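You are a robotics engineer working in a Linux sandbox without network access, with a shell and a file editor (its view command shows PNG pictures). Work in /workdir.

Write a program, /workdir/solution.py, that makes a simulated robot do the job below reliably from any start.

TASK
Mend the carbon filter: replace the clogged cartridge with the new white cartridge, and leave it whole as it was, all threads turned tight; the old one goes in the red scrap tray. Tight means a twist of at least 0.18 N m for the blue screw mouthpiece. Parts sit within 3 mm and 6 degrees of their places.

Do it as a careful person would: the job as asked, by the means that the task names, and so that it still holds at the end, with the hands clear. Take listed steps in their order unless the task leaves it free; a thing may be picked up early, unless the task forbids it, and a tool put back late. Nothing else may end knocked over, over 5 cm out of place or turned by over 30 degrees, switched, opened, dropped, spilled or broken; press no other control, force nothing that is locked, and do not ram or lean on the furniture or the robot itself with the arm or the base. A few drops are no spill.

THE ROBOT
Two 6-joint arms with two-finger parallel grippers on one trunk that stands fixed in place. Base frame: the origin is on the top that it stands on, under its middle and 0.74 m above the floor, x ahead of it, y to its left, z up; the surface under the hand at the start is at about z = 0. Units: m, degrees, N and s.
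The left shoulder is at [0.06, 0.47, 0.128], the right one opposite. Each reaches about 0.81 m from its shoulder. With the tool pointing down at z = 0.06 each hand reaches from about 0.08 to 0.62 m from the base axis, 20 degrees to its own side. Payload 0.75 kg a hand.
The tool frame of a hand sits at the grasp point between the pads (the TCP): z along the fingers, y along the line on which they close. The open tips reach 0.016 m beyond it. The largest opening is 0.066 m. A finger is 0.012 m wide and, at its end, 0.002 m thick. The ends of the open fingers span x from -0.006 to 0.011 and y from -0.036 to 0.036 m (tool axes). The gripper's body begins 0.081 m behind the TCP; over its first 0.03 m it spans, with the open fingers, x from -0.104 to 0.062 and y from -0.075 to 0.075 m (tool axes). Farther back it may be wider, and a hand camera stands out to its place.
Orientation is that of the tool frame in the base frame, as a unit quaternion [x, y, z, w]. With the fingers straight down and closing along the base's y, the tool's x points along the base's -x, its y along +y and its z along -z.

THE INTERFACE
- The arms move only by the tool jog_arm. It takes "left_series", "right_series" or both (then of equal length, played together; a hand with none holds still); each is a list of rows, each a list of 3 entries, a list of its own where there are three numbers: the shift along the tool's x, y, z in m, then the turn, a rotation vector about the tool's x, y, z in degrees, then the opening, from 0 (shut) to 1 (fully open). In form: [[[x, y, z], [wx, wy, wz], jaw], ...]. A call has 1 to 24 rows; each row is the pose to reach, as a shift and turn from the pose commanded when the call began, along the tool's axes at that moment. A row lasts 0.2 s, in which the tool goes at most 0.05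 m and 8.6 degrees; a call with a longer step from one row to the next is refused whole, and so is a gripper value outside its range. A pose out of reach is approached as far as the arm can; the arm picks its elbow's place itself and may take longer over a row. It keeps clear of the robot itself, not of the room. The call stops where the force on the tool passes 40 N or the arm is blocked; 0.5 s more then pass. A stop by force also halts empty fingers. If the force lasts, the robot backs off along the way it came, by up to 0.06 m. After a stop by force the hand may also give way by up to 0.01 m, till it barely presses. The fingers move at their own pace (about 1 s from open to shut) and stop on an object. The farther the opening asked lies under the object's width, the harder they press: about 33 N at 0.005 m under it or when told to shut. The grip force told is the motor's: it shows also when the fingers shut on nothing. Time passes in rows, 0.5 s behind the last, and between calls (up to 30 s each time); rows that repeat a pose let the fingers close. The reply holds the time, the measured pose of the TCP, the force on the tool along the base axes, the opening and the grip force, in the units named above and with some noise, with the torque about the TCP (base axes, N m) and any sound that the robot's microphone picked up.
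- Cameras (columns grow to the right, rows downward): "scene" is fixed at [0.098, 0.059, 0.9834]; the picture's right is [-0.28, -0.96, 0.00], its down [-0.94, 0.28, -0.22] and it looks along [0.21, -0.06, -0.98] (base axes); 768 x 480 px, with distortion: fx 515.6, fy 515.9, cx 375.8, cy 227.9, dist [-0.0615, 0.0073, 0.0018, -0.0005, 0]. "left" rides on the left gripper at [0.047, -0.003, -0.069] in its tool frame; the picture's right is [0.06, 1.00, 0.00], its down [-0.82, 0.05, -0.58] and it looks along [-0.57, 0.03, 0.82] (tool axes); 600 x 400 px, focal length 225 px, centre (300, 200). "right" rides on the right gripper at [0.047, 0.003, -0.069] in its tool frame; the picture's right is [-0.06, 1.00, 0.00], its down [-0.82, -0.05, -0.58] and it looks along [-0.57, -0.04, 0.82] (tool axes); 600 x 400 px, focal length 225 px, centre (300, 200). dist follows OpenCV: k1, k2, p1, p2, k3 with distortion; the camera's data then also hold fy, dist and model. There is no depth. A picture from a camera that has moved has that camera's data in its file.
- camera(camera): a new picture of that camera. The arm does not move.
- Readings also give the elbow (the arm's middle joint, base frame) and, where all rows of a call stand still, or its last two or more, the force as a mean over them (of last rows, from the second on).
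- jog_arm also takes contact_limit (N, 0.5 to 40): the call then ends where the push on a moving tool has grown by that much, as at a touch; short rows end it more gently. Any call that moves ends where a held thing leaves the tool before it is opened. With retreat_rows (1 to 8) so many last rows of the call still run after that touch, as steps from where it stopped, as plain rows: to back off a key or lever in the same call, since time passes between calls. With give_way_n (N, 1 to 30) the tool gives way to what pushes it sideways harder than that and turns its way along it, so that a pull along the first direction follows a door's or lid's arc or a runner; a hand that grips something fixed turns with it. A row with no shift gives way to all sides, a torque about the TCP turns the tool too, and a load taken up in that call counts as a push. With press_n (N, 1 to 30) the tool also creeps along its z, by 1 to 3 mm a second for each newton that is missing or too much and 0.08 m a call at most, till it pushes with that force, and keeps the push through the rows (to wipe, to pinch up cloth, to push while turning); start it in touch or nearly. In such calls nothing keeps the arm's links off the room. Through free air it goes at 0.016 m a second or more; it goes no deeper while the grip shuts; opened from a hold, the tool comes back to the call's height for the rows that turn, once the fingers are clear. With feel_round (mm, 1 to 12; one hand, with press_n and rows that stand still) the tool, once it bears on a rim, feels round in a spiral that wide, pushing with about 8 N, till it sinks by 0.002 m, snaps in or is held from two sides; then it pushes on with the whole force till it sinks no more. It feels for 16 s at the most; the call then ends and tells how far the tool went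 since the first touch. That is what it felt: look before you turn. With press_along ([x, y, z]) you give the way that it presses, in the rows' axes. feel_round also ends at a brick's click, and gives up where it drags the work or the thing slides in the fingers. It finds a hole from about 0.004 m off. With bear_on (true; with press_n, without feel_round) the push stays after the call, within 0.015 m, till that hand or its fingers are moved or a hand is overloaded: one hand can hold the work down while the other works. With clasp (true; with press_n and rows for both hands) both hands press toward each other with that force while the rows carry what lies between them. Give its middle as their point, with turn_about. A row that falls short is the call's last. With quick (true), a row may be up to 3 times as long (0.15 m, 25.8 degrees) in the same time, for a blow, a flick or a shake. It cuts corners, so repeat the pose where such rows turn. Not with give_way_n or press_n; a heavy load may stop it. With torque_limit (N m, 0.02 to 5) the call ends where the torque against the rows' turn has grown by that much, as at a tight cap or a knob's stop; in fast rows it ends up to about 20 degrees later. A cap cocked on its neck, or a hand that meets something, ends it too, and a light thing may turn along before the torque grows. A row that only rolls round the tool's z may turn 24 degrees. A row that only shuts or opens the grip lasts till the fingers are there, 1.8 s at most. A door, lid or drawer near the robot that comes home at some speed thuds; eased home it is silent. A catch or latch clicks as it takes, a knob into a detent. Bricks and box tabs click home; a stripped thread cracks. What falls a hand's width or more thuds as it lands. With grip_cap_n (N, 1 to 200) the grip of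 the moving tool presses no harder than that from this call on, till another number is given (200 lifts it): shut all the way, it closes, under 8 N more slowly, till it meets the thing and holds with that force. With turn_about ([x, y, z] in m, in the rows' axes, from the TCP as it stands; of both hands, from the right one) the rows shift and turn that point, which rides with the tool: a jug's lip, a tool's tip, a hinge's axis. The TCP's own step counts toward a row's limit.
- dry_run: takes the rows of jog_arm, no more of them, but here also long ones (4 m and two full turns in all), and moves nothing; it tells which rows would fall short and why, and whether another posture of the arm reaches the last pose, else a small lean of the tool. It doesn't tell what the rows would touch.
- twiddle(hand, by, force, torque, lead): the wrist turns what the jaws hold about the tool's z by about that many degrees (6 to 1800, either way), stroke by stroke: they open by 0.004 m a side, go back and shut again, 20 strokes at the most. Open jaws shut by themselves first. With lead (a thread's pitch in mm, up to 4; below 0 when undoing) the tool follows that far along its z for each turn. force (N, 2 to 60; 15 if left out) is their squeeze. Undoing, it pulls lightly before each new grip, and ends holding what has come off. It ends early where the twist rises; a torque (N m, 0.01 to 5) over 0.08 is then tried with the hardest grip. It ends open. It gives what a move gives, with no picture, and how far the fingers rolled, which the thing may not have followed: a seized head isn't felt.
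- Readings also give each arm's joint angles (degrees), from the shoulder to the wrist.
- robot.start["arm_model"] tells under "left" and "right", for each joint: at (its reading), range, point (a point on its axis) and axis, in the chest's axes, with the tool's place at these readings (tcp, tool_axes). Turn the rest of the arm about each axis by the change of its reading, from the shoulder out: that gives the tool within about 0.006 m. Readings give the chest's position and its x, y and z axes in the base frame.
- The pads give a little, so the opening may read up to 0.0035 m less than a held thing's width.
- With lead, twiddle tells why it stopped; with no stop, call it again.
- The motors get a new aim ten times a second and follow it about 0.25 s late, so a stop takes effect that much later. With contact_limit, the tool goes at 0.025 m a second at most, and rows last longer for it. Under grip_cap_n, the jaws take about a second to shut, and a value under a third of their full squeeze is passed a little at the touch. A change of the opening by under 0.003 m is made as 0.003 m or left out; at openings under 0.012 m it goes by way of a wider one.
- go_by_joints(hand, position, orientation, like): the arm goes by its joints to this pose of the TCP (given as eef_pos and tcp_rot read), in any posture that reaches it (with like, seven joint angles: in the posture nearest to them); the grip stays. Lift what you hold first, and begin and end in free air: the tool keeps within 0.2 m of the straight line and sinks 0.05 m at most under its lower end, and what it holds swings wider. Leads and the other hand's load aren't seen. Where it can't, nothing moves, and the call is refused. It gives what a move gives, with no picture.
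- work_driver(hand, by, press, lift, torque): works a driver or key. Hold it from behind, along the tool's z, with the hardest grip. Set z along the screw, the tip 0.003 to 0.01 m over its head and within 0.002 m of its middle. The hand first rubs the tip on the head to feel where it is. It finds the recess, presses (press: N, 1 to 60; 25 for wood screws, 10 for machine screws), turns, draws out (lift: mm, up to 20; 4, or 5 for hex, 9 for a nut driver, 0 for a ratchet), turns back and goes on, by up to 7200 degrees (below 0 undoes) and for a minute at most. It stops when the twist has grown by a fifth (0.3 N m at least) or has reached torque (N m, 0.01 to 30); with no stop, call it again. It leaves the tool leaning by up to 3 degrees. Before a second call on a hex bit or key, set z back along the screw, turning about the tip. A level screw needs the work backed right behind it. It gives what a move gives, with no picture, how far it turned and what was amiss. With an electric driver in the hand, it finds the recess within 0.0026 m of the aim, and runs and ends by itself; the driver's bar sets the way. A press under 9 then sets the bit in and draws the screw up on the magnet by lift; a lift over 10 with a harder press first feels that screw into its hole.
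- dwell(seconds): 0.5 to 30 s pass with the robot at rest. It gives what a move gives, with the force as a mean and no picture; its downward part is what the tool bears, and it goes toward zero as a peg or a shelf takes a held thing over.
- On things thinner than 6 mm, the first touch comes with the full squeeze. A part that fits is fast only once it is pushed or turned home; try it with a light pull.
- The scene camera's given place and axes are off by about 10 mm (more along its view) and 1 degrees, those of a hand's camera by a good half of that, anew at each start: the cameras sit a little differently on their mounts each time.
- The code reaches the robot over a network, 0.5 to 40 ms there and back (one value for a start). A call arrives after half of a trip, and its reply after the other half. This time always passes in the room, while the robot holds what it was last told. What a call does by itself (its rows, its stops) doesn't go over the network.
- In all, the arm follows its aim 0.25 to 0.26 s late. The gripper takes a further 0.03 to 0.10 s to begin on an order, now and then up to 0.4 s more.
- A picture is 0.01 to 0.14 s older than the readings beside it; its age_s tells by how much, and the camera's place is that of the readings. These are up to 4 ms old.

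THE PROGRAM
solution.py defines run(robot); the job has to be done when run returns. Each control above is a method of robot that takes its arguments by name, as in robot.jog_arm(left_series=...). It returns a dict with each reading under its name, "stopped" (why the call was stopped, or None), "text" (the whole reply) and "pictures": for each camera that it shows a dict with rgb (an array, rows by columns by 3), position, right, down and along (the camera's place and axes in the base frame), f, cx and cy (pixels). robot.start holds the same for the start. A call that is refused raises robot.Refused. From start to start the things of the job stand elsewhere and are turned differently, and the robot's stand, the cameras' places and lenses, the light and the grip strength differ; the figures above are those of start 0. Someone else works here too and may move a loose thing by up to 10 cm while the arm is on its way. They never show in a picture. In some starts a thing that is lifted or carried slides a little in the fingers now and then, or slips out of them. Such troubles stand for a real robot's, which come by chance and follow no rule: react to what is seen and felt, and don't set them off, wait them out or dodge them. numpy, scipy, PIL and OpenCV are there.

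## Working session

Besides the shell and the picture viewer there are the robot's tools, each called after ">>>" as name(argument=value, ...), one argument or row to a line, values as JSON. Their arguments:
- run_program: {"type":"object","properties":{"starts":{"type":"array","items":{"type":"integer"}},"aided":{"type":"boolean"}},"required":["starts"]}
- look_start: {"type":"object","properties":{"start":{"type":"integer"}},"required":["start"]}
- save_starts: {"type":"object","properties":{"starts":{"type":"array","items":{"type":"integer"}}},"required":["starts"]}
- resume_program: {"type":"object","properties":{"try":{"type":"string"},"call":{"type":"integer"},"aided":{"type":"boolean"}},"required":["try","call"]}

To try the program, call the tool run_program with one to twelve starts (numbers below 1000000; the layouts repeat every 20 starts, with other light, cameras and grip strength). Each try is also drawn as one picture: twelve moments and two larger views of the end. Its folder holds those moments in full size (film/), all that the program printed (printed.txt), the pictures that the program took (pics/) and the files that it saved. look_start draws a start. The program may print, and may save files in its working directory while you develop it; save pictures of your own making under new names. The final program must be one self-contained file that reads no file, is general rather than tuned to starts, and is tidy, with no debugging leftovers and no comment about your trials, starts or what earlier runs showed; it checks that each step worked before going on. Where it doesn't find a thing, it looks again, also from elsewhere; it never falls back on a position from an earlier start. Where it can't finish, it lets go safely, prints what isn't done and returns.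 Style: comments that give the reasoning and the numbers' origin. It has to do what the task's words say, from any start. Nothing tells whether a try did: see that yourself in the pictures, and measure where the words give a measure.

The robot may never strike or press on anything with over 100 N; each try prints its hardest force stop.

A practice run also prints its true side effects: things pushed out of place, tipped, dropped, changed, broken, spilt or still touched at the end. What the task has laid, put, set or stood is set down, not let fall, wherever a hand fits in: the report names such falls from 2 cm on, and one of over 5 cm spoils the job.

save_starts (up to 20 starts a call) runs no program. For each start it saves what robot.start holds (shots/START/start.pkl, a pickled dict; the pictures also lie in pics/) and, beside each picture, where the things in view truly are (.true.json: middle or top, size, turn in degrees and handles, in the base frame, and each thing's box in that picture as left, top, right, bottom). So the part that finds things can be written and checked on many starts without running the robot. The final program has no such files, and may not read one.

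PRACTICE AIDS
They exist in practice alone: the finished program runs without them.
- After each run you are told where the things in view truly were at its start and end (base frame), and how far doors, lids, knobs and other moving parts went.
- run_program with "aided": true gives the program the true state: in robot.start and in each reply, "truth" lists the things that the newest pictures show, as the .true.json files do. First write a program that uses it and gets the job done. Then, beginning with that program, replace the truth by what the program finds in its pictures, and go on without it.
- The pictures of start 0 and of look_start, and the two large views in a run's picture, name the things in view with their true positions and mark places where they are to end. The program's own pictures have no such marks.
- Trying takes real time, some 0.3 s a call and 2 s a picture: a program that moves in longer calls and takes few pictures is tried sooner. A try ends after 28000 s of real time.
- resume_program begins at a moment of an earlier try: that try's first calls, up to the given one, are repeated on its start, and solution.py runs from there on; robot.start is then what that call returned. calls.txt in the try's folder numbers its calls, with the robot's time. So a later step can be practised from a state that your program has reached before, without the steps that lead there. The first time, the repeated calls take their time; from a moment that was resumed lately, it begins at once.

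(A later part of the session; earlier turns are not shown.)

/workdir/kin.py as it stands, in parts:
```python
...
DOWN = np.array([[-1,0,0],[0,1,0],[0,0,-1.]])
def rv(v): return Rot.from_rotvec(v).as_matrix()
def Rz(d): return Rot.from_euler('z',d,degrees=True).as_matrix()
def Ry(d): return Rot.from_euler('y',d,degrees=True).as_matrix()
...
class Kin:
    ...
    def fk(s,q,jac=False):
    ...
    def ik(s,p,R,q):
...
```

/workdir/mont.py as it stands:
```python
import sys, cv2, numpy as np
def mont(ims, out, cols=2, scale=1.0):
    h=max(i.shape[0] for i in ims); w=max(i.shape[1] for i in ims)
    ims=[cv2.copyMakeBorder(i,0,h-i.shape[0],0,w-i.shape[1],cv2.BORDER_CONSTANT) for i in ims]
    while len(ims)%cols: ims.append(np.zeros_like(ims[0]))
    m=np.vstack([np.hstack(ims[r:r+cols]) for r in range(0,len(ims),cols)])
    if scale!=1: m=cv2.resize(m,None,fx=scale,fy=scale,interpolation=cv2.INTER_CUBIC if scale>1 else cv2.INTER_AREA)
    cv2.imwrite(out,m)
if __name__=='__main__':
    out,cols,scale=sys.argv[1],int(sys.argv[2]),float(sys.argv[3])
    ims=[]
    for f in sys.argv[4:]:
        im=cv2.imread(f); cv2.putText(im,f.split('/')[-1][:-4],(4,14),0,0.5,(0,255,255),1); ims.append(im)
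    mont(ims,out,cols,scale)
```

View /workdir/v/m.png

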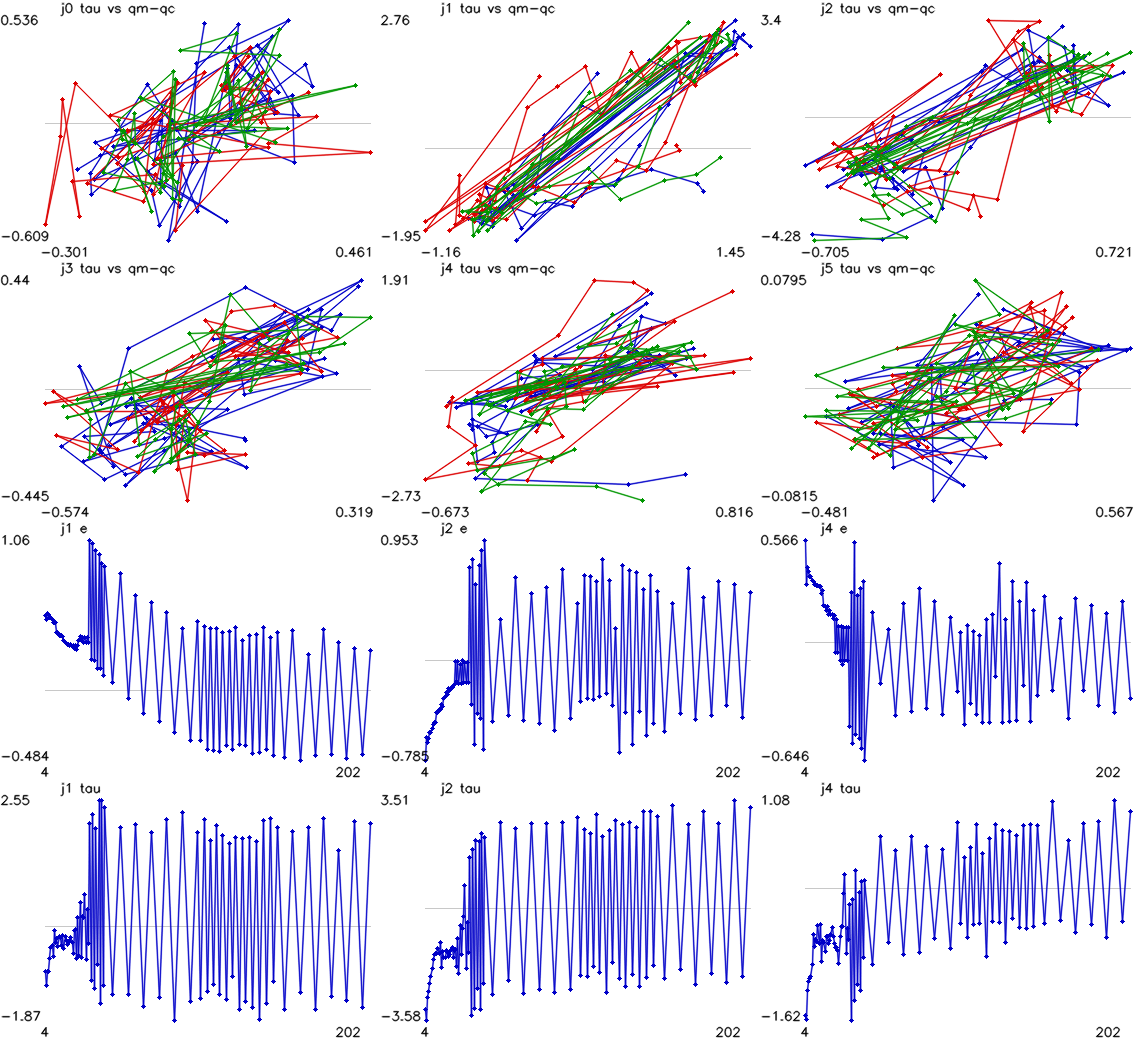

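```bash
cd /workdir; cat > base.py <<'EOF'
import pickle
LOG=[]
BAND=np.radians([0.12,0.85,0.42,0.22,0.28,0.2])
class Arm:
    def __init__(s, robot, name):
        s.robot=robot; s.name=name; s.k=Kin(robot.start,name)
        s.jaw=1.0; s.q=s.k.q0
        s.take(robot.start); s.qc=s.q.copy(); s.n=np.zeros(6)
    def take(s,r):
        s.r=r
        s.p,s.R=np.array(r[s.name+'_eef_pos']), Rot.from_quat(r[s.name+'_tcp_rot']).as_matrix()
        s.q=s.k.ik(s.p,s.R,s.q)
    def play(s,Q,**kw):
        p0,R0=s.k.fk(s.qc); rows=[]; pp,RR=p0,R0
        for q in Q:
            p,R=s.k.fk(q)
            rows.append([list(R0.T@(p-p0)),list(np.degrees(Rot.from_matrix(R0.T@R).as_rotvec())),s.jaw])
        r=s.robot.jog_arm(**{s.name+'_series':rows},**kw)
        s.qc=Q[-1].copy(); s.take(r)
        return r
    def move(s,p,R,step=0.03,hold=0,tol=np.radians([.03,.04,.05,.08,.08,.15]),**kw):
        p=np.array(p,float)
        w=Rot.from_matrix(R@s.R.T).as_rotvec()
        n=int(max(1,np.ceil(np.linalg.norm(p-s.p)/step),np.ceil(np.degrees(np.linalg.norm(w))/6.5)))
        q=s.q; q0=q.copy(); Q=[]; sg=np.zeros(6); lag=s.qc-s.q; ref=q.copy()
        for k in range(1,n+1):
            q=s.k.ik(s.p+(p-s.p)*k/n,rv(w*k/n)@s.R,q)
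            go=np.abs(q-ref)>tol
            sg[go]=np.sign(q-ref)[go]; ref[go]=q[go]
            lag=np.where(sg!=0,s.n+sg*BAND,lag)
            if k==1 and n>1: Q.append(q0+lag)
            Q.append(ref+lag)
        Q+=[Q[-1]]*hold
        while Q:
            r=s.play(Q[:24],**kw); Q=Q[24:]
        s.n=np.where(sg!=0,s.qc-s.q-sg*BAND,s.n)
        return r
    def relax(s): s.play([s.q+s.n])
    def go(s,p,R,tol=0.0004,tries=8,**kw):
        p=np.array(p,float); H=[]
        for i in range(tries):
            s.move(p,R,**kw)
            e=s.p-p; a=np.degrees(Rot.from_matrix(s.R@R.T).magnitude())
            H.append(list((e*1000).round(1))+[round(a,2)])
            if np.linalg.norm(e[:2])<tol and abs(e[2])<2*tol and a<0.4: break
        print(s.name,len(H),np.array(H).tolist())
    def pic(s,tag=''):
        r=s.robot.camera(camera=s.name); P=r['pictures'][s.name]
        LOG.append(dict(arm=s.name,tag=tag,pic=P,q=s.q.copy(),r=s.r,truth=r.get('truth')))
        return P
EOF
cat kin.py base.py > solution.py; cat >> solution.py <<'EOF'
def run(robot):
    T={t['name']:t for t in robot.start['truth']}
    L=Arm(robot,'left'); Rr=Arm(robot,'right')
    c=np.array(T['glass filter dome']['centre']); c[2]=0
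    A,B,sg=(L,Rr,1) if c[1]>0 else (Rr,L,-1)
    B.go([0.22,-0.27*sg,0.25],DOWN,tol=0.01)
    u=c-[0.06,0.47*sg,0]; az=np.degrees(np.arctan2(u[1],u[0]))
    R=Rz(az)@DOWN; p=c+[0,0,0.168]
    A.go(c+[0,0,0.185],R,tol=0.003)
    A.go(p,R); A.pic('mid')
    for a in (40,80,0,-40,-80,0):
        A.go(p,Rz(a)@R,tol=0.001); A.pic('roll')
    q=A.q.copy()
    for j in range(6):
        for d in (1,-1):
            dq=np.zeros(6); dq[j]=np.radians([2,1.2,2,4,4,6])[j]*d
            A.move(*A.k.fk(q+dq)); A.go(*A.k.fk(q),tol=0.001,tries=1,hold=2); A.pic(f'j{j}{d:+d}')
    for d in ([0.04,0,0],[-0.04,0,0],[0,0.04,0],[0,-0.04,0]):
        A.go(p+d,R); A.pic('shift')
    u/=np.linalg.norm(u)
    for t,d in ((15,[0,0,0]),(30,-0.04*u),(40,-0.08*u-[0,0,0.06]),(-10,[0,0,0])):
        if t<0: A.go(p,R,tol=0.003)
        A.go(p+d,Rz(az)@Ry(-t)@DOWN,tol=0.001); A.pic('tilt')
    A.go(p,R,tol=0.003)
    A.jaw=0.5; A.move(p,R,hold=5); A.pic('half')
    A.jaw=0.0; A.move(p,R,hold=5); A.pic('shut')
    pickle.dump((robot.start,LOG),open('log.pkl','wb'))
EOF
```

```text
(no output)
```

>>> run_program(
  starts=[0,1,4,14],
  aided=true,
)

```text
start 0: the program ran to its end; ended at 108 s after 139 calls; force stops 0; side effects: none; picture: runs/005_start0/film.png
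truly, at the start (base frame, m): white cartridge middle [0.273, -0.193, 0.031], turned 171.0 degrees; glass filter dome middle [0.355, 0.052, 0.065], turned -90.0 degrees; blue screw mouthpiece middle [0.355, 0.052, 0.121], turned -90.0 degrees; scrap top [0.315, 0.287, 0.015], turned -90.0 degrees; steel filter foot middle [0.366, 0.052, 0.064], turned -90.0 degrees; red scrap tray middle [0.315, 0.287, 0.02], turned -90.0 degrees; green work board middle [0.465, 0.052, 0.006], turned -90.0 degrees; filter leaflet middle [0.622, 0.052, 0.144], turned -90.0 degrees
truly, at the end (base frame, m): white cartridge middle [0.273, -0.193, 0.031], turned 171.0 degrees; glass filter dome middle [0.355, 0.052, 0.065], turned -90.0 degrees; blue screw mouthpiece middle [0.355, 0.052, 0.121], turned -90.0 degrees; steel filter foot middle [0.366, 0.052, 0.064], turned -90.0 degrees; green work board middle [0.465, 0.052, 0.006], turned -90.0 degrees; filter leaflet middle [0.622, 0.052, 0.144], turned -90.0 degrees; red scrap tray middle [0.315, 0.287, 0.02], turned -90.0 degrees
8 [[-0.3, -0.9, -5.6, 0.82], [-0.8, 0.9, 0.8, 0.29], [-1.1, 0.6, 4.8, 0.48], [1.6, -0.2, 0.3, 0.17], [0.2, -0.4, -2.6, 0.38], [-1.5, 1.3, -3.1, 0.68], [-1.3, 1.1, -1.0, 0.42], [0.5, 1.2, 0.0, 0.12]]
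left 6 [[0.5, -1.0, 4.7, 0.59], [0.7, 1.4, -2.9, 0.55], [-1.0, -0.1, 3.0, 0.32], [0.6, -0.2, -2.7, 0.2], [0.1, 0.2, -2.6, 0.39], [-0.8, 0.1, 1.4, 0.22]]
left 4 [[1.0, -0.2, -1.4, 0.27], [0.2, 0.3, 2.6, 0.22], [-1.3, -1.1, 1.1, 0.29], [0.2, -0.2, 0.2, 0.23]]
left 3 [[-0.5, 0.4, -2.2, 0.26], [1.0, 0.8, 0.6, 0.26], [-0.2, -0.9, 0.0, 0.26]]
left 1 [[-0.4, -0.1, -0.7, 0.4]]
left 7 [[0.8, -1.2, 2.1, 0.6], [-1.2, 0.3, -1.0, 0.32], [-1.7, 0.6, -0.8, 0.42], [2.5, -0.1, 2.3, 0.53], [-0.3, -1.3, 0.2, 0.27], [-1.0, 1.3, -3.4, 0.67], [0.4, 0.9, -0.6, 0.27]]
left 8 [[-0.5, -0.9, 3.4, 0.47], [-0.5, 0.6, -2.4, 0.26], [-0.7, 1.0, 0.0, 0.5], [-0.3, -0.5, 2.5, 0.26], [1.3, -0.1, -0.7, 0.26], [0.1, 1.5, 0.0, 0.41], [0.8, -0.2, 0.8, 0.41], [-0.1, -0.9, -0.3, 0.16]]
left 1 [[-0.1, 1.2, -0.4, 0.3]]
left 1 [[0.5, -0.3, 0.7, 0.38]]
left 1 [[0.5, -0.1, -4.4, 0.67]]
left 1 [[-0.2, 0.7, 4.7, 0.59]]
left 1 [[0.8, 0.5, -1.8, 0.44]]
left 1 [[-0.6, 1.4, -2.8, 0.62]]
left 1 [[0.9, -0.4, -0.4, 0.3]]
left 1 [[-0.2, -1.2, -0.2, 0.38]]
left 1 [[0.2, 1.1, -2.8, 0.26]]
left 1 [[1.0, -0.1, 2.0, 0.3]]
left 1 [[-0.1, -0.6, -1.5, 0.28]]
left 1 [[-0.3, 0.3, 0.3, 0.38]]
left 8 [[0.6, 2.0, 4.6, 0.31], [0.6, -1.4, -1.0, 0.12], [-0.2, -1.3, -4.7, 0.34], [0.7, 0.7, -0.2, 0.36], [-0.2, -0.4, 0.0, 0.39], [0.2, 1.2, 0.7, 0.12], [0.0, 0.7, 4.6, 0.27], [-0.8, -1.3, -4.3, 0.31]]
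left 8 [[0.7, -0.2, 1.4, 0.57], [-1.2, -0.4, 0.4, 0.48], [-0.1, 1.7, 2.1, 0.26], [0.3, -0.6, 0.8, 0.45], [0.6, 0.2, 0.1, 0.21], [0.6, -0.2, -1.6, 0.31], [-0.4, 0.6, 0.1, 0.42], [1.3, 0.2, -1.6, 0.38]]
left 8 [[-0.4, -1.6, -0.5, 0.21], [-0.1, 0.4, -0.6, 0.43], [-1.4, 0.4, 1.2, 0.4], [0.3, -0.5, 1.0, 0.38], [-0.5, -0.1, -1.1, 0.43], [0.1, -0.7, -0.4, 0.5], [0.8, -0.1, 4.5, 0.31], [-0.4, -0.8, -1.7, 0.26]]
left 2 [[-1.9, 0.4, 1.3, 0.12], [0.2, -0.2, 0.6, 0.12]]
left 2 [[1.3, -1.2, -2.5, 0.66], [0.4, 0.9, -0.8, 0.31]]
left 5 [[-1.3, -0.4, 3.0, 0.44], [-1.7, 0.6, 1.9, 0.32], [0.8, 0.9, -1.0, 0.47], [-0.0, -1.8, -0.5, 0.41], [-0.0, 0.3, -0.5, 0.17]]
left 6 [[-0.2, -2.1, 2.4, 0.32], [-0.1, 0.9, -0.1, 0.6], [-0.5, 1.9, -1.0, 0.38], [-0.2, -1.2, -0.1, 0.21], [0.3, -1.0, 1.2, 0.43], [0.0, 0.5, 0.1, 0.23]]
left 1 [[1.5, 1.0, -1.6, 0.31]]
left 2 [[-1.0, -1.8, 0.3, 0.14], [0.5, -0.5, -1.0, 0.36]]
left 2 [[-0.8, 1.7, -3.8, 0.5], [-0.2, 1.1, -1.7, 0.29]]

start 1: the program ran to its end; ended at 119 s after 156 calls; force stops 0; side effects: none; picture: runs/005_start1/film.png
truly, at the start (base frame, m): white cartridge middle [0.228, -0.262, 0.031], turned -54.0 degrees; glass filter dome middle [0.255, 0.002, 0.065], turned -90.0 degrees; blue screw mouthpiece middle [0.255, 0.002, 0.121], turned -90.0 degrees; scrap top [0.215, 0.237, 0.015], turned -90.0 degrees; filter leaflet middle [0.522, 0.002, 0.144], turned -90.0 degrees; steel filter foot middle [0.266, 0.002, 0.064], turned -90.0 degrees; green work board middle [0.365, 0.002, 0.006], turned -90.0 degrees; red scrap tray middle [0.215, 0.237, 0.02], turned -90.0 degrees
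truly, at the end (base frame, m): white cartridge middle [0.228, -0.262, 0.031], turned -54.0 degrees; glass filter dome middle [0.255, 0.002, 0.065], turned -90.0 degrees; blue screw mouthpiece middle [0.255, 0.002, 0.121], turned -90.0 degrees; steel filter foot middle [0.266, 0.002, 0.064], turned -90.0 degrees; green work board middle [0.365, 0.002, 0.006], turned -90.0 degrees; filter leaflet middle [0.522, 0.002, 0.144], turned -90.0 degrees; red scrap tray middle [0.215, 0.237, 0.02], turned -90.0 degrees
0.3, -1.0, 0.32]]
left 1 [[-0.7, 0.4, 0.7, 0.37]]
left 8 [[0.8, 0.8, -3.7, 0.12], [0.9, 1.3, 0.1, 0.62], [-0.3, -2.0, 3.8, 0.58], [0.2, 0.9, -2.1, 0.25], [-0.2, 1.3, -0.3, 0.38], [0.6, -2.1, 3.0, 0.48], [-0.4, -0.2, -2.0, 0.19], [0.5, 1.0, -1.4, 0.38]]
left 8 [[-0.5, -2.4, 0.3, 0.73], [-1.4, 2.2, -2.0, 0.77], [0.7, -0.1, 3.5, 0.3], [-0.4, -0.7, -1.4, 0.46], [-0.3, -0.1, -2.5, 0.42], [0.7, 1.2, -2.3, 0.47], [0.4, 1.0, -0.1, 0.39], [0.7, 0.2, 0.0, 0.17]]
left 1 [[0.5, -0.1, 0.2, 0.28]]
left 1 [[0.3, 0.5, 1.3, 0.3]]
left 1 [[0.4, 1.0, -6.2, 1.02]]
left 1 [[-0.6, 1.7, 0.4, 0.44]]
left 1 [[0.7, -0.4, -0.1, 0.59]]
left 1 [[-0.7, -0.8, 2.5, 0.52]]
left 1 [[-0.2, 0.4, 0.6, 0.3]]
left 1 [[1.0, 0.1, 0.1, 0.62]]
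left 1 [[0.6, 0.9, 1.8, 0.27]]
left 1 [[-0.9, -1.6, 0.8, 0.26]]
left 1 [[0.3, 1.5, 2.1, 0.15]]
left 1 [[-0.0, 0.9, 1.1, 0.23]]
left 8 [[0.6, 2.9, -2.3, 0.39], [1.5, 0.0, 0.1, 0.34], [-0.9, -1.3, -3.7, 0.56], [-0.6, -0.8, -1.5, 0.26], [0.6, 1.3, -0.4, 0.33], [1.5, -1.1, 2.4, 0.57], [-0.4, 0.0, 1.2, 0.39], [-0.8, -0.6, 4.4, 0.63]]
left 8 [[-1.7, 1.0, -2.9, 0.22], [0.0, 1.2, 1.5, 0.13], [0.9, -0.5, 3.0, 0.13], [0.0, 1.4, -0.7, 0.6], [-1.9, 1.0, -1.7, 0.55], [0.0, -2.3, 3.4, 0.65], [-0.2, 0.1, -1.4, 0.34], [-0.1, 0.6, -2.5, 0.41]]
left 8 [[1.5, -1.7, -1.7, 0.13], [0.9, 0.9, -0.6, 0.37], [-0.7, 0.8, -0.7, 0.5], [-0.6, -0.5, 1.9, 0.12], [0.6, 0.4, 0.5, 0.5], [-0.8, -0.2, 0.6, 0.25], [-1.2, -0.2, 0.4, 0.26], [-0.3, 0.6, -2.0, 0.23]]
left 8 [[2.2, 2.1, 4.5, 0.23], [0.1, -1.2, -2.4, 0.41], [-1.3, -0.6, 2.1, 0.26], [0.0, 0.2, -8.2, 0.83], [0.3, 1.3, 1.8, 0.28], [0.4, -0.9, 2.8, 0.67], [-0.4, -1.8, 3.2, 0.69], [-1.5, 0.5, -1.4, 0.46]]
left 8 [[-1.1, -1.4, -1.4, 0.35], [1.6, 1.8, -0.7, 0.42], [0.2, 1.6, 3.5, 0.5], [-0.1, -1.0, 0.8, 0.23], [1.0, -0.7, -2.5, 0.1], [0.5, 1.6, -0.9, 0.24], [-1.7, 0.2, 2.1, 0.18], [-0.3, -0.2, 1.0, 0.18]]
left 7 [[1.8, 0.4, 0.7, 0.19], [-0.9, -0.8, 0.4, 0.49], [-0.1, 0.8, 0.2, 0.51], [1.3, -1.2, 0.2, 0.1], [0.4, -2.0, 0.7, 0.4], [-0.2, 1.3, -0.2, 0.43], [-0.5, 0.1, 1.1, 0.39]]
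left 6 [[2.7, -0.9, 2.9, 0.46], [-0.5, 1.3, -0.5, 0.5], [-1.3, 0.8, -0.9, 0.55], [1.2, -0.8, 0.8, 0.46], [-1.2, 0.5, -0.9, 0.6], [0.4, -0.8, 2.0, 0.15]]
left 4 [[-0.3, -0.8, -1.2, 1.38], [0.9, -0.6, -5.3, 0.55], [-0.6, -0.8, -1.3, 0.42], [0.1, 0.5, 1.5, 0.24]]
left 7 [[0.3, 0.6, 4.0, 0.69], [-1.0, -0.6, -0.3, 0.54], [-0.2, -0.1, -6.9, 0.34], [0.4, 0.8, 7.2, 0.41], [-0.1, -1.3, -3.2, 0.28], [0.9, 0.3, -2.6, 0.27], [0.3, 0.9, -1.3, 0.34]]
left 1 [[-1.0, -1.1, 2.2, 0.35]]

start 4: the program ran to its end; ended at 104 s after 134 calls; force stops 0; side effects: none; picture: runs/005_start4/film.png
truly, at the start (base frame, m): white cartridge middle [0.25, -0.306, 0.031], turned 14.0 degrees; glass filter dome middle [0.305, -0.048, 0.065], turned -90.0 degrees; blue screw mouthpiece middle [0.305, -0.048, 0.121], turned -90.0 degrees; scrap top [0.265, 0.187, 0.015], turned -90.0 degrees; steel filter foot middle [0.316, -0.048, 0.064], turned -90.0 degrees; red scrap tray middle [0.265, 0.187, 0.02], turned -90.0 degrees; green work board middle [0.415, -0.048, 0.006], turned -90.0 degrees; filter leaflet middle [0.572, -0.048, 0.144], turned -90.0 degrees
truly, at the end (base frame, m): white cartridge middle [0.25, -0.306, 0.031], turned 14.0 degrees; glass filter dome middle [0.305, -0.048, 0.065], turned -90.0 degrees; blue screw mouthpiece middle [0.305, -0.048, 0.121], turned -90.0 degrees; scrap top [0.265, 0.187, 0.015], turned -90.0 degrees; steel filter foot middle [0.316, -0.048, 0.064], turned -90.0 degrees; green work board middle [0.415, -0.048, 0.006], turned -90.0 degrees; red scrap tray middle [0.265, 0.187, 0.02], turned -90.0 degrees; filter leaflet middle [0.572, -0.048, 0.144], turned -90.0 degrees
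t 3 [[-0.5, -0.4, 1.4, 0.5], [0.2, 1.8, -1.5, 0.43], [0.1, 0.2, -1.6, 0.34]]
right 4 [[0.8, 0.0, -2.7, 0.74], [-0.5, 2.1, -3.8, 0.73], [1.4, -1.0, -1.7, 0.63], [-0.7, -0.2, -0.5, 0.27]]
right 8 [[0.1, -1.0, -1.2, 0.23], [-0.9, -0.1, 2.8, 0.32], [1.1, -0.1, -0.8, 0.37], [-0.6, 0.6, 0.4, 0.52], [0.6, -1.4, 0.9, 0.42], [-1.5, -0.2, 0.0, 0.51], [1.3, -0.1, -1.2, 0.43], [-0.7, -0.4, -1.7, 0.36]]
right 1 [[-0.2, -0.7, 0.7, 0.26]]
right 1 [[-0.5, -0.5, -1.4, 0.34]]
right 2 [[-1.4, 0.4, 1.3, 0.47], [0.7, -0.1, -0.2, 0.35]]
right 2 [[0.4, 0.0, 1.4, 0.43], [0.6, -0.8, -1.9, 0.38]]
right 7 [[1.8, 0.6, -0.6, 0.92], [0.8, 1.4, -0.1, 0.49], [-1.0, -0.9, -1.3, 0.36], [-0.4, 0.4, 2.4, 0.19], [0.2, -1.1, -1.6, 0.25], [0.7, -0.9, 1.5, 0.28], [-0.5, 0.3, -1.4, 0.15]]
right 3 [[-0.1, 0.4, 2.4, 0.26], [-1.3, 0.9, 0.2, 0.42], [0.7, -0.7, 0.2, 0.29]]
right 1 [[-0.8, -1.0, -0.9, 0.41]]
right 1 [[1.4, -0.9, 1.4, 0.1]]
right 1 [[0.2, 0.2, -4.7, 0.74]]
right 1 [[-0.9, -2.8, 4.9, 0.36]]
right 1 [[-0.5, 1.0, -0.7, 0.62]]
right 1 [[1.0, 0.3, -3.1, 0.25]]
right 1 [[0.4, 1.4, 1.8, 0.41]]
right 1 [[-1.0, 0.2, -0.7, 0.28]]
right 1 [[0.6, -1.4, -0.3, 0.63]]
right 1 [[1.2, -0.9, -0.1, 0.25]]
right 1 [[0.2, 0.0, -3.9, 0.27]]
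right 1 [[1.6, -1.8, -0.0, 0.38]]
right 8 [[-1.3, 0.4, 5.1, 0.9], [1.4, -0.2, 0.6, 0.28], [-0.8, 0.0, -3.8, 0.89], [1.3, -1.4, -4.9, 0.93], [0.2, 1.2, -3.6, 0.38], [0.5, -0.8, -0.4, 0.26], [-0.9, 1.3, 4.9, 0.34], [-2.1, -1.5, -6.9, 0.83]]
right 8 [[1.8, 0.3, 4.0, 0.42], [-2.4, 0.5, 0.0, 0.29], [0.3, -0.9, 3.9, 0.28], [-0.2, 0.0, -0.1, 0.46], [1.8, -0.9, 0.7, 0.26], [0.2, -0.5, 0.1, 0.5], [-1.0, 0.6, -1.8, 0.36], [0.0, -0.3, -1.4, 0.23]]
right 8 [[-2.1, -0.1, 6.0, 0.65], [2.1, 0.1, 0.7, 0.16], [0.7, 1.1, -4.3, 0.6], [0.7, -0.2, -3.9, 0.66], [-1.7, -0.1, 1.5, 0.35], [0.7, 0.0, -0.5, 0.43], [0.6, -1.4, 2.8, 0.32], [0.7, 0.1, 4.0, 0.64]]
right 8 [[-2.0, 0.1, -4.3, 0.35], [1.0, -1.9, -0.3, 0.47], [-1.2, 0.6, 1.7, 0.36], [1.1, -0.4, 1.1, 0.39], [-1.1, -0.4, -0.3, 0.29], [0.4, -0.7, 0.2, 0.39], [-0.7, 0.0, -0.2, 0.39], [-0.8, 0.4, -2.4, 0.26]]
right 2 [[0.1, -1.1, -1.0, 0.36], [-0.4, 0.2, -0.8, 0.29]]
right 4 [[-0.1, -0.8, 4.0, 0.6], [-1.1, -0.1, 1.9, 0.49], [0.6, -0.1, 0.0, 0.49], [-0.6, -0.2, -0.2, 0.37]]
right 2 [[1.2, 1.2, 0.4, 0.44], [0.4, -0.3, -0.4, 0.38]]
right 4 [[-4.7, 2.1, -1.1, 2.32], [1.6, 0.5, 0.4, 0.57], [-0.8, 0.2, -5.6, 0.73], [0.7, 1.4, 0.6, 0.34]]
right 2 [[0.7, -1.6, 5.4, 0.83], [0.1, 0.0, 0.6, 0.32]]
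right 2 [[0.3, 0.4, -6.0, 0.82], [-1.3, 0.7, -2.0, 0.28]]

start 14: the program ran to its end; ended at 112 s after 141 calls; force stops 0; side effects: none; picture: runs/005_start14/film.png
truly, at the start (base frame, m): white cartridge middle [0.267, -0.275, 0.031], turned -29.0 degrees; glass filter dome middle [0.355, -0.098, 0.065], turned -90.0 degrees; blue screw mouthpiece middle [0.355, -0.098, 0.121], turned -90.0 degrees; scrap top [0.315, 0.137, 0.015], turned -90.0 degrees; steel filter foot middle [0.366, -0.098, 0.064], turned -90.0 degrees; red scrap tray middle [0.315, 0.137, 0.02], turned -90.0 degrees; green work board middle [0.465, -0.098, 0.006], turned -90.0 degrees; filter leaflet middle [0.622, -0.098, 0.144], turned -90.0 degrees
truly, at the end (base frame, m): white cartridge middle [0.267, -0.275, 0.031], turned -29.0 degrees; glass filter dome middle [0.355, -0.098, 0.065], turned -90.0 degrees; blue screw mouthpiece middle [0.355, -0.098, 0.121], turned -90.0 degrees; scrap top [0.315, 0.137, 0.015], turned -90.0 degrees; steel filter foot middle [0.366, -0.098, 0.064], turned -90.0 degrees; green work board middle [0.465, -0.098, 0.006], turned -90.0 degrees; filter leaflet middle [0.622, -0.098, 0.144], turned -90.0 degrees; red scrap tray middle [0.315, 0.137, 0.02], turned -90.0 degrees
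1.0, 0.11], [0.4, -0.1, -0.3, 0.16], [0.4, -0.2, 1.8, 0.16], [-0.3, -0.8, -2.8, 0.16], [-0.6, 0.5, 2.9, 0.28], [1.7, 0.5, 1.5, 0.34], [-0.4, 0.5, -2.1, 0.28]]
right 1 [[0.7, -0.6, 0.4, 0.29]]
right 8 [[-1.5, 0.1, -2.8, 0.47], [0.8, -0.4, 1.0, 0.48], [-0.1, 1.2, 3.3, 0.28], [0.1, 1.6, 3.1, 0.48], [-0.2, -0.3, -2.0, 0.11], [0.9, 0.5, 0.1, 0.39], [0.9, 0.4, 0.6, 0.43], [0.1, 0.0, 1.5, 0.15]]
right 1 [[0.6, 0.2, 1.6, 0.16]]
right 1 [[-0.2, 0.6, -0.2, 0.16]]
right 2 [[-0.7, 1.0, -0.1, 0.31], [0.3, -0.3, 0.1, 0.14]]
right 7 [[1.1, -0.7, 1.7, 0.57], [-0.6, -0.4, -3.1, 0.45], [-1.5, 0.6, -0.8, 0.44], [1.4, 0.3, 1.2, 0.5], [1.0, 0.4, 1.5, 0.29], [-1.0, 1.3, 1.0, 0.36], [0.0, -0.3, -0.1, 0.26]]
right 1 [[0.4, 0.8, -0.3, 0.34]]
right 1 [[-0.6, 0.2, 0.7, 0.37]]
right 1 [[-0.5, 0.5, -6.5, 0.92]]
right 1 [[0.8, 0.5, 8.5, 1.28]]
right 1 [[0.2, 1.2, -0.7, 0.11]]
right 1 [[-2.2, 0.3, -2.9, 0.63]]
right 1 [[0.5, 0.3, 0.8, 0.33]]
right 1 [[-0.1, -1.0, -0.0, 0.15]]
right 1 [[-0.7, -0.7, -0.8, 0.49]]
right 1 [[0.9, 0.0, -2.0, 0.44]]
right 1 [[1.1, -0.6, 1.7, 0.47]]
right 1 [[0.7, -0.4, -0.3, 0.39]]
right 8 [[-0.3, -3.1, 1.2, 0.36], [0.7, 1.9, 0.6, 0.48], [-0.4, -0.5, -7.9, 0.84], [-1.5, 1.0, 0.9, 0.6], [0.8, 0.2, -0.4, 0.4], [-0.6, -0.1, -0.2, 0.26], [0.8, -0.7, 3.7, 0.57], [-0.9, 1.1, 0.3, 0.37]]
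right 8 [[2.0, -2.0, 0.5, 0.37], [-1.0, 0.9, -0.5, 0.42], [-1.8, 0.3, -0.2, 0.26], [1.4, -0.7, 2.0, 0.26], [0.6, -2.2, 0.6, 0.36], [-0.3, 0.5, 2.5, 0.29], [-0.8, 1.0, -0.6, 0.29], [0.2, -0.7, 1.5, 0.19]]
right 8 [[-1.0, -1.4, 0.2, 0.22], [1.6, 1.8, -0.1, 0.38], [1.0, 0.1, -5.0, 0.51], [0.1, -0.6, -2.7, 0.53], [-0.6, -0.1, 0.1, 0.19], [-0.3, -0.5, 0.2, 0.11], [-0.6, -0.1, 0.9, 0.11], [1.0, -0.9, 1.2, 0.41]]
right 8 [[-1.9, 1.9, -0.1, 0.26], [0.1, -1.7, -0.7, 0.16], [0.9, -0.4, 1.7, 0.47], [-0.5, 1.2, 1.8, 0.51], [-0.4, -0.6, 0.0, 0.04], [0.5, -0.2, 0.0, 0.29], [-0.3, 0.0, -1.8, 0.32], [-1.2, 0.2, -2.0, 0.49]]
right 3 [[0.8, -1.6, -0.6, 0.59], [-0.7, 1.1, 0.9, 0.51], [-0.4, 0.0, 1.0, 0.08]]
right 7 [[0.9, -0.3, 2.7, 0.46], [0.3, -1.3, -0.7, 0.59], [-0.8, -0.1, 2.1, 0.19], [0.4, 1.4, 3.0, 0.44], [0.2, 0.5, 0.4, 0.44], [1.1, 0.3, 1.8, 0.26], [0.8, 0.0, -0.3, 0.31]]
right 4 [[0.3, 0.8, -1.0, 0.41], [-0.3, -1.3, -0.6, 0.36], [-0.8, -0.7, 0.1, 0.35], [0.6, 0.5, 0.2, 0.12]]
right 2 [[-0.5, -1.8, 1.0, 0.68], [0.5, 1.3, 0.2, 0.32]]
right 5 [[1.2, 0.4, 0.0, 0.23], [0.8, -1.6, -2.0, 0.56], [0.2, 0.5, -0.9, 0.46], [-0.6, 0.8, -2.1, 0.54], [-0.2, 0.2, -0.8, 0.24]]
right 1 [[0.0, -0.6, 0.7, 0.16]]
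```

```bash
cd /workdir; cat runs/005_start0/printed.txt | cut -c1-260
```

```text
right 2 [[-1.3, 0.0, 2.4, 0.43], [-0.3, -0.4, -2.1, 0.11]]
left 1 [[0.8, -1.5, -3.6, 0.31]]
left 8 [[-0.3, -0.9, -5.6, 0.82], [-0.8, 0.9, 0.8, 0.29], [-1.1, 0.6, 4.8, 0.48], [1.6, -0.2, 0.3, 0.17], [0.2, -0.4, -2.6, 0.38], [-1.5, 1.3, -3.1, 0.68], [-1.3, 1.1, -1.0, 0.42], [0.5, 1.2, 0.0, 0.12]]
left 6 [[0.5, -1.0, 4.7, 0.59], [0.7, 1.4, -2.9, 0.55], [-1.0, -0.1, 3.0, 0.32], [0.6, -0.2, -2.7, 0.2], [0.1, 0.2, -2.6, 0.39], [-0.8, 0.1, 1.4, 0.22]]
left 4 [[1.0, -0.2, -1.4, 0.27], [0.2, 0.3, 2.6, 0.22], [-1.3, -1.1, 1.1, 0.29], [0.2, -0.2, 0.2, 0.23]]
left 3 [[-0.5, 0.4, -2.2, 0.26], [1.0, 0.8, 0.6, 0.26], [-0.2, -0.9, 0.0, 0.26]]
left 1 [[-0.4, -0.1, -0.7, 0.4]]
left 7 [[0.8, -1.2, 2.1, 0.6], [-1.2, 0.3, -1.0, 0.32], [-1.7, 0.6, -0.8, 0.42], [2.5, -0.1, 2.3, 0.53], [-0.3, -1.3, 0.2, 0.27], [-1.0, 1.3, -3.4, 0.67], [0.4, 0.9, -0.6, 0.27]]
left 8 [[-0.5, -0.9, 3.4, 0.47], [-0.5, 0.6, -2.4, 0.26], [-0.7, 1.0, 0.0, 0.5], [-0.3, -0.5, 2.5, 0.26], [1.3, -0.1, -0.7, 0.26], [0.1, 1.5, 0.0, 0.41], [0.8, -0.2, 0.8, 0.41], [-0.1, -0.9, -0.3, 0.16]]
left 1 [[-0.1, 1.2, -0.4, 0.3]]
left 1 [[0.5, -0.3, 0.7, 0.38]]
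left 1 [[0.5, -0.1, -4.4, 0.67]]
left 1 [[-0.2, 0.7, 4.7, 0.59]]
left 1 [[0.8, 0.5, -1.8, 0.44]]
left 1 [[-0.6, 1.4, -2.8, 0.62]]
left 1 [[0.9, -0.4, -0.4, 0.3]]
left 1 [[-0.2, -1.2, -0.2, 0.38]]
left 1 [[0.2, 1.1, -2.8, 0.26]]
left 1 [[1.0, -0.1, 2.0, 0.3]]
left 1 [[-0.1, -0.6, -1.5, 0.28]]
left 1 [[-0.3, 0.3, 0.3, 0.38]]
left 8 [[0.6, 2.0, 4.6, 0.31], [0.6, -1.4, -1.0, 0.12], [-0.2, -1.3, -4.7, 0.34], [0.7, 0.7, -0.2, 0.36], [-0.2, -0.4, 0.0, 0.39], [0.2, 1.2, 0.7, 0.12], [0.0, 0.7, 4.6, 0.27], [-0.8, -1.3, -4.3, 0.31]]
left 8 [[0.7, -0.2, 1.4, 0.57], [-1.2, -0.4, 0.4, 0.48], [-0.1, 1.7, 2.1, 0.26], [0.3, -0.6, 0.8, 0.45], [0.6, 0.2, 0.1, 0.21], [0.6, -0.2, -1.6, 0.31], [-0.4, 0.6, 0.1, 0.42], [1.3, 0.2, -1.6, 0.38]]
left 8 [[-0.4, -1.6, -0.5, 0.21], [-0.1, 0.4, -0.6, 0.43], [-1.4, 0.4, 1.2, 0.4], [0.3, -0.5, 1.0, 0.38], [-0.5, -0.1, -1.1, 0.43], [0.1, -0.7, -0.4, 0.5], [0.8, -0.1, 4.5, 0.31], [-0.4, -0.8, -1.7, 0.26]]
left 2 [[-1.9, 0.4, 1.3, 0.12], [0.2, -0.2, 0.6, 0.12]]
left 2 [[1.3, -1.2, -2.5, 0.66], [0.4, 0.9, -0.8, 0.31]]
left 5 [[-1.3, -0.4, 3.0, 0.44], [-1.7, 0.6, 1.9, 0.32], [0.8, 0.9, -1.0, 0.47], [-0.0, -1.8, -0.5, 0.41], [-0.0, 0.3, -0.5, 0.17]]
left 6 [[-0.2, -2.1, 2.4, 0.32], [-0.1, 0.9, -0.1, 0.6], [-0.5, 1.9, -1.0, 0.38], [-0.2, -1.2, -0.1, 0.21], [0.3, -1.0, 1.2, 0.43], [0.0, 0.5, 0.1, 0.23]]
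left 1 [[1.5, 1.0, -1.6, 0.31]]
left 2 [[-1.0, -1.8, 0.3, 0.14], [0.5, -0.5, -1.0, 0.36]]
left 2 [[-0.8, 1.7, -3.8, 0.5], [-0.2, 1.1, -1.7, 0.29]]
```

```bash
cd /workdir; python3 -c "
import pickle, numpy as np, cv2
from mont import mont
for i in range(20):
    d=pickle.load(open(f'shots/{i}/start.pkl','rb'))
    print(i,[(c,p['rgb'].shape[:2],p['f'],p['cx'],p['cy'],p.get('model')) for c,p in d['pictures'].items()],d['pictures']['scene']['position'].round(2),np.round(d['left_eef_pos'],2),np.round(d['right_eef_pos'],2))
ims=[]
for s in (0,1,4,14):
    st,L=pickle.load(open(f'runs/005_start{s}/log.pkl','rb'))
    for k in (0,2,25,28): ims.append(L[k]['pic']['rgb'][:300,120:480,::-1].copy())
mont(ims,'v/m.png',4)
"
```

```text
0 [('scene', (480, 768), 515.6, 375.8, 227.9, 'radial'), ('right', (400, 600), 225.4, 300.0, 200.0, None), ('left', (400, 600), 225.4, 300.0, 200.0, None)] [0.1  0.06 0.98] [0.31 0.18 0.3 ] [ 0.34 -0.09  0.27]
1 [('scene', (480, 768), 531.7, 375.8, 227.9, 'radial'), ('right', (400, 600), 225.4, 300.0, 200.0, None), ('left', (400, 600), 225.4, 300.0, 200.0, None)] [-0.11  0.48  0.75] [0.34 0.11 0.27] [ 0.31 -0.17  0.3 ]
2 [('scene', (480, 768), 544.9, 375.8, 227.9, 'radial'), ('right', (400, 600), 225.4, 300.0, 200.0, None), ('left', (400, 600), 225.4, 300.0, 200.0, None)] [-0.18  0.57  0.6 ] [0.33 0.13 0.27] [ 0.33 -0.14  0.27]
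3 [('scene', (480, 768), 587.7, 375.8, 227.9, 'radial'), ('right', (400, 600), 225.4, 300.0, 200.0, None), ('left', (400, 600), 225.4, 300.0, 200.0, None)] [0.08 0.01 0.96] [0.3  0.2  0.27] [ 0.29 -0.04  0.27]
4 [('scene', (480, 768), 627.3, 375.8, 227.9, 'radial'), ('right', (400, 600), 225.4, 300.0, 200.0, None), ('left', (400, 600), 225.4, 300.0, 200.0, None)] [-0.21  0.9   1.34] [0.28 0.06 0.27] [ 0.29 -0.2   0.31]
5 [('scene', (480, 768), 489.1, 375.8, 227.9, 'radial'), ('right', (400, 600), 225.4, 300.0, 200.0, None), ('left', (400, 600), 225.4, 300.0, 200.0, None)] [0.07 0.21 0.97] [0.34 0.25 0.27] [ 0.28 -0.06  0.29]
6 [('scene', (480, 768), 512.6, 375.8, 227.9, 'radial'), ('right', (400, 600), 225.4, 300.0, 200.0, None), ('left', (400, 600), 225.4, 300.0, 200.0, None)] [-0.03  0.15  0.92] [0.34 0.12 0.27] [ 0.31 -0.17  0.27]
7 [('scene', (480, 768), 627.3, 375.8, 227.9, 'radial'), ('right', (400, 600), 225.4, 300.0, 200.0, None), ('left', (400, 600), 225.4, 300.0, 200.0, None)] [-0.13 -0.19  1.29] [0.32 0.16 0.27] [ 0.32 -0.14  0.27]
8 [('scene', (480, 768), 471.9, 375.8, 227.9, 'radial'), ('right', (400, 600), 225.4, 300.0, 200.0, None), ('left', (400, 600), 225.4, 300.0, 200.0, None)] [0.09 0.   0.99] [0.29 0.05 0.27] [ 0.3  -0.19  0.31]
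9 [('scene', (480, 768), 510.9, 375.8, 227.9, 'radial'), ('right', (400, 600), 225.4, 300.0, 200.0, None), ('left', (400, 600), 225.4, 300.0, 200.0, None)] [-0.14 -0.34  0.85] [0.32 0.15 0.27] [ 0.34 -0.11  0.27]
10 [('scene', (480, 768), 627.3, 375.8, 227.9, 'radial'), ('right', (400, 600), 225.4, 300.0, 200.0, None), ('left', (400, 600), 225.4, 300.0, 200.0, None)] [0.01 0.06 0.91] [0.3  0.19 0.27] [ 0.27 -0.09  0.3 ]
11 [('scene', (480, 768), 627.3, 375.8, 227.9, 'radial'), ('right', (400, 600), 225.4, 300.0, 200.0, None), ('left', (400, 600), 225.4, 300.0, 200.0, None)] [-0.19  1.03  0.41] [0.27 0.1  0.29] [ 0.34 -0.11  0.27]
12 [('scene', (480, 768), 598.7, 375.8, 227.9, 'radial'), ('right', (400, 600), 225.4, 300.0, 200.0, None), ('left', (400, 600), 225.4, 300.0, 200.0, None)] [-0.33  0.59  0.49] [0.32 0.16 0.27] [ 0.34 -0.1   0.27]
13 [('scene', (480, 768), 591.0, 375.8, 227.9, 'radial'), ('right', (400, 600), 225.4, 300.0, 200.0, None), ('left', (400, 600), 225.4, 300.0, 200.0, None)] [-0.28  0.53  0.67] [0.32 0.16 0.27] [ 0.28 -0.08  0.3 ]
14 [('scene', (480, 768), 493.6, 375.8, 227.9, 'radial'), ('right', (400, 600), 225.4, 300.0, 200.0, None), ('left', (400, 600), 225.4, 300.0, 200.0, None)] [ 0.05 -0.14  0.96] [0.29 0.04 0.27] [ 0.29 -0.2   0.27]
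15 [('scene', (480, 768), 514.3, 375.8, 227.9, 'radial'), ('right', (400, 600), 225.4, 300.0, 200.0, None), ('left', (400, 600), 225.4, 300.0, 200.0, None)] [-0.02  0.06  0.93] [0.28 0.06 0.27] [ 0.3  -0.19  0.27]
16 [('scene', (480, 768), 627.3, 375.8, 227.9, 'radial'), ('right', (400, 600), 225.4, 300.0, 200.0, None), ('left', (400, 600), 225.4, 300.0, 200.0, None)] [-0.19  0.62  1.15] [0.3  0.19 0.29] [ 0.34 -0.09  0.27]
17 [('scene', (480, 768), 481.2, 375.8, 227.9, 'radial'), ('right', (400, 600), 225.4, 300.0, 200.0, None), ('left', (400, 600), 225.4, 300.0, 200.0, None)] [0.07 0.15 0.96] [0.27 0.1  0.3 ] [ 0.33 -0.14  0.27]
18 [('scene', (480, 768), 489.1, 375.8, 227.9, 'radial'), ('right', (400, 600), 225.4, 300.0, 200.0, None), ('left', (400, 600), 225.4, 300.0, 200.0, None)] [ 0.07 -0.07  0.96] [0.32 0.15 0.27] [ 0.32 -0.15  0.27]
19 [('scene', (480, 768), 627.3, 375.8, 227.9, 'radial'), ('right', (400, 600), 225.4, 300.0, 200.0, None), ('left', (400, 600), 225.4, 300.0, 200.0, None)] [-0.14  0.17  1.26] [0.32 0.27 0.29] [ 0.28 -0.06  0.27]
```

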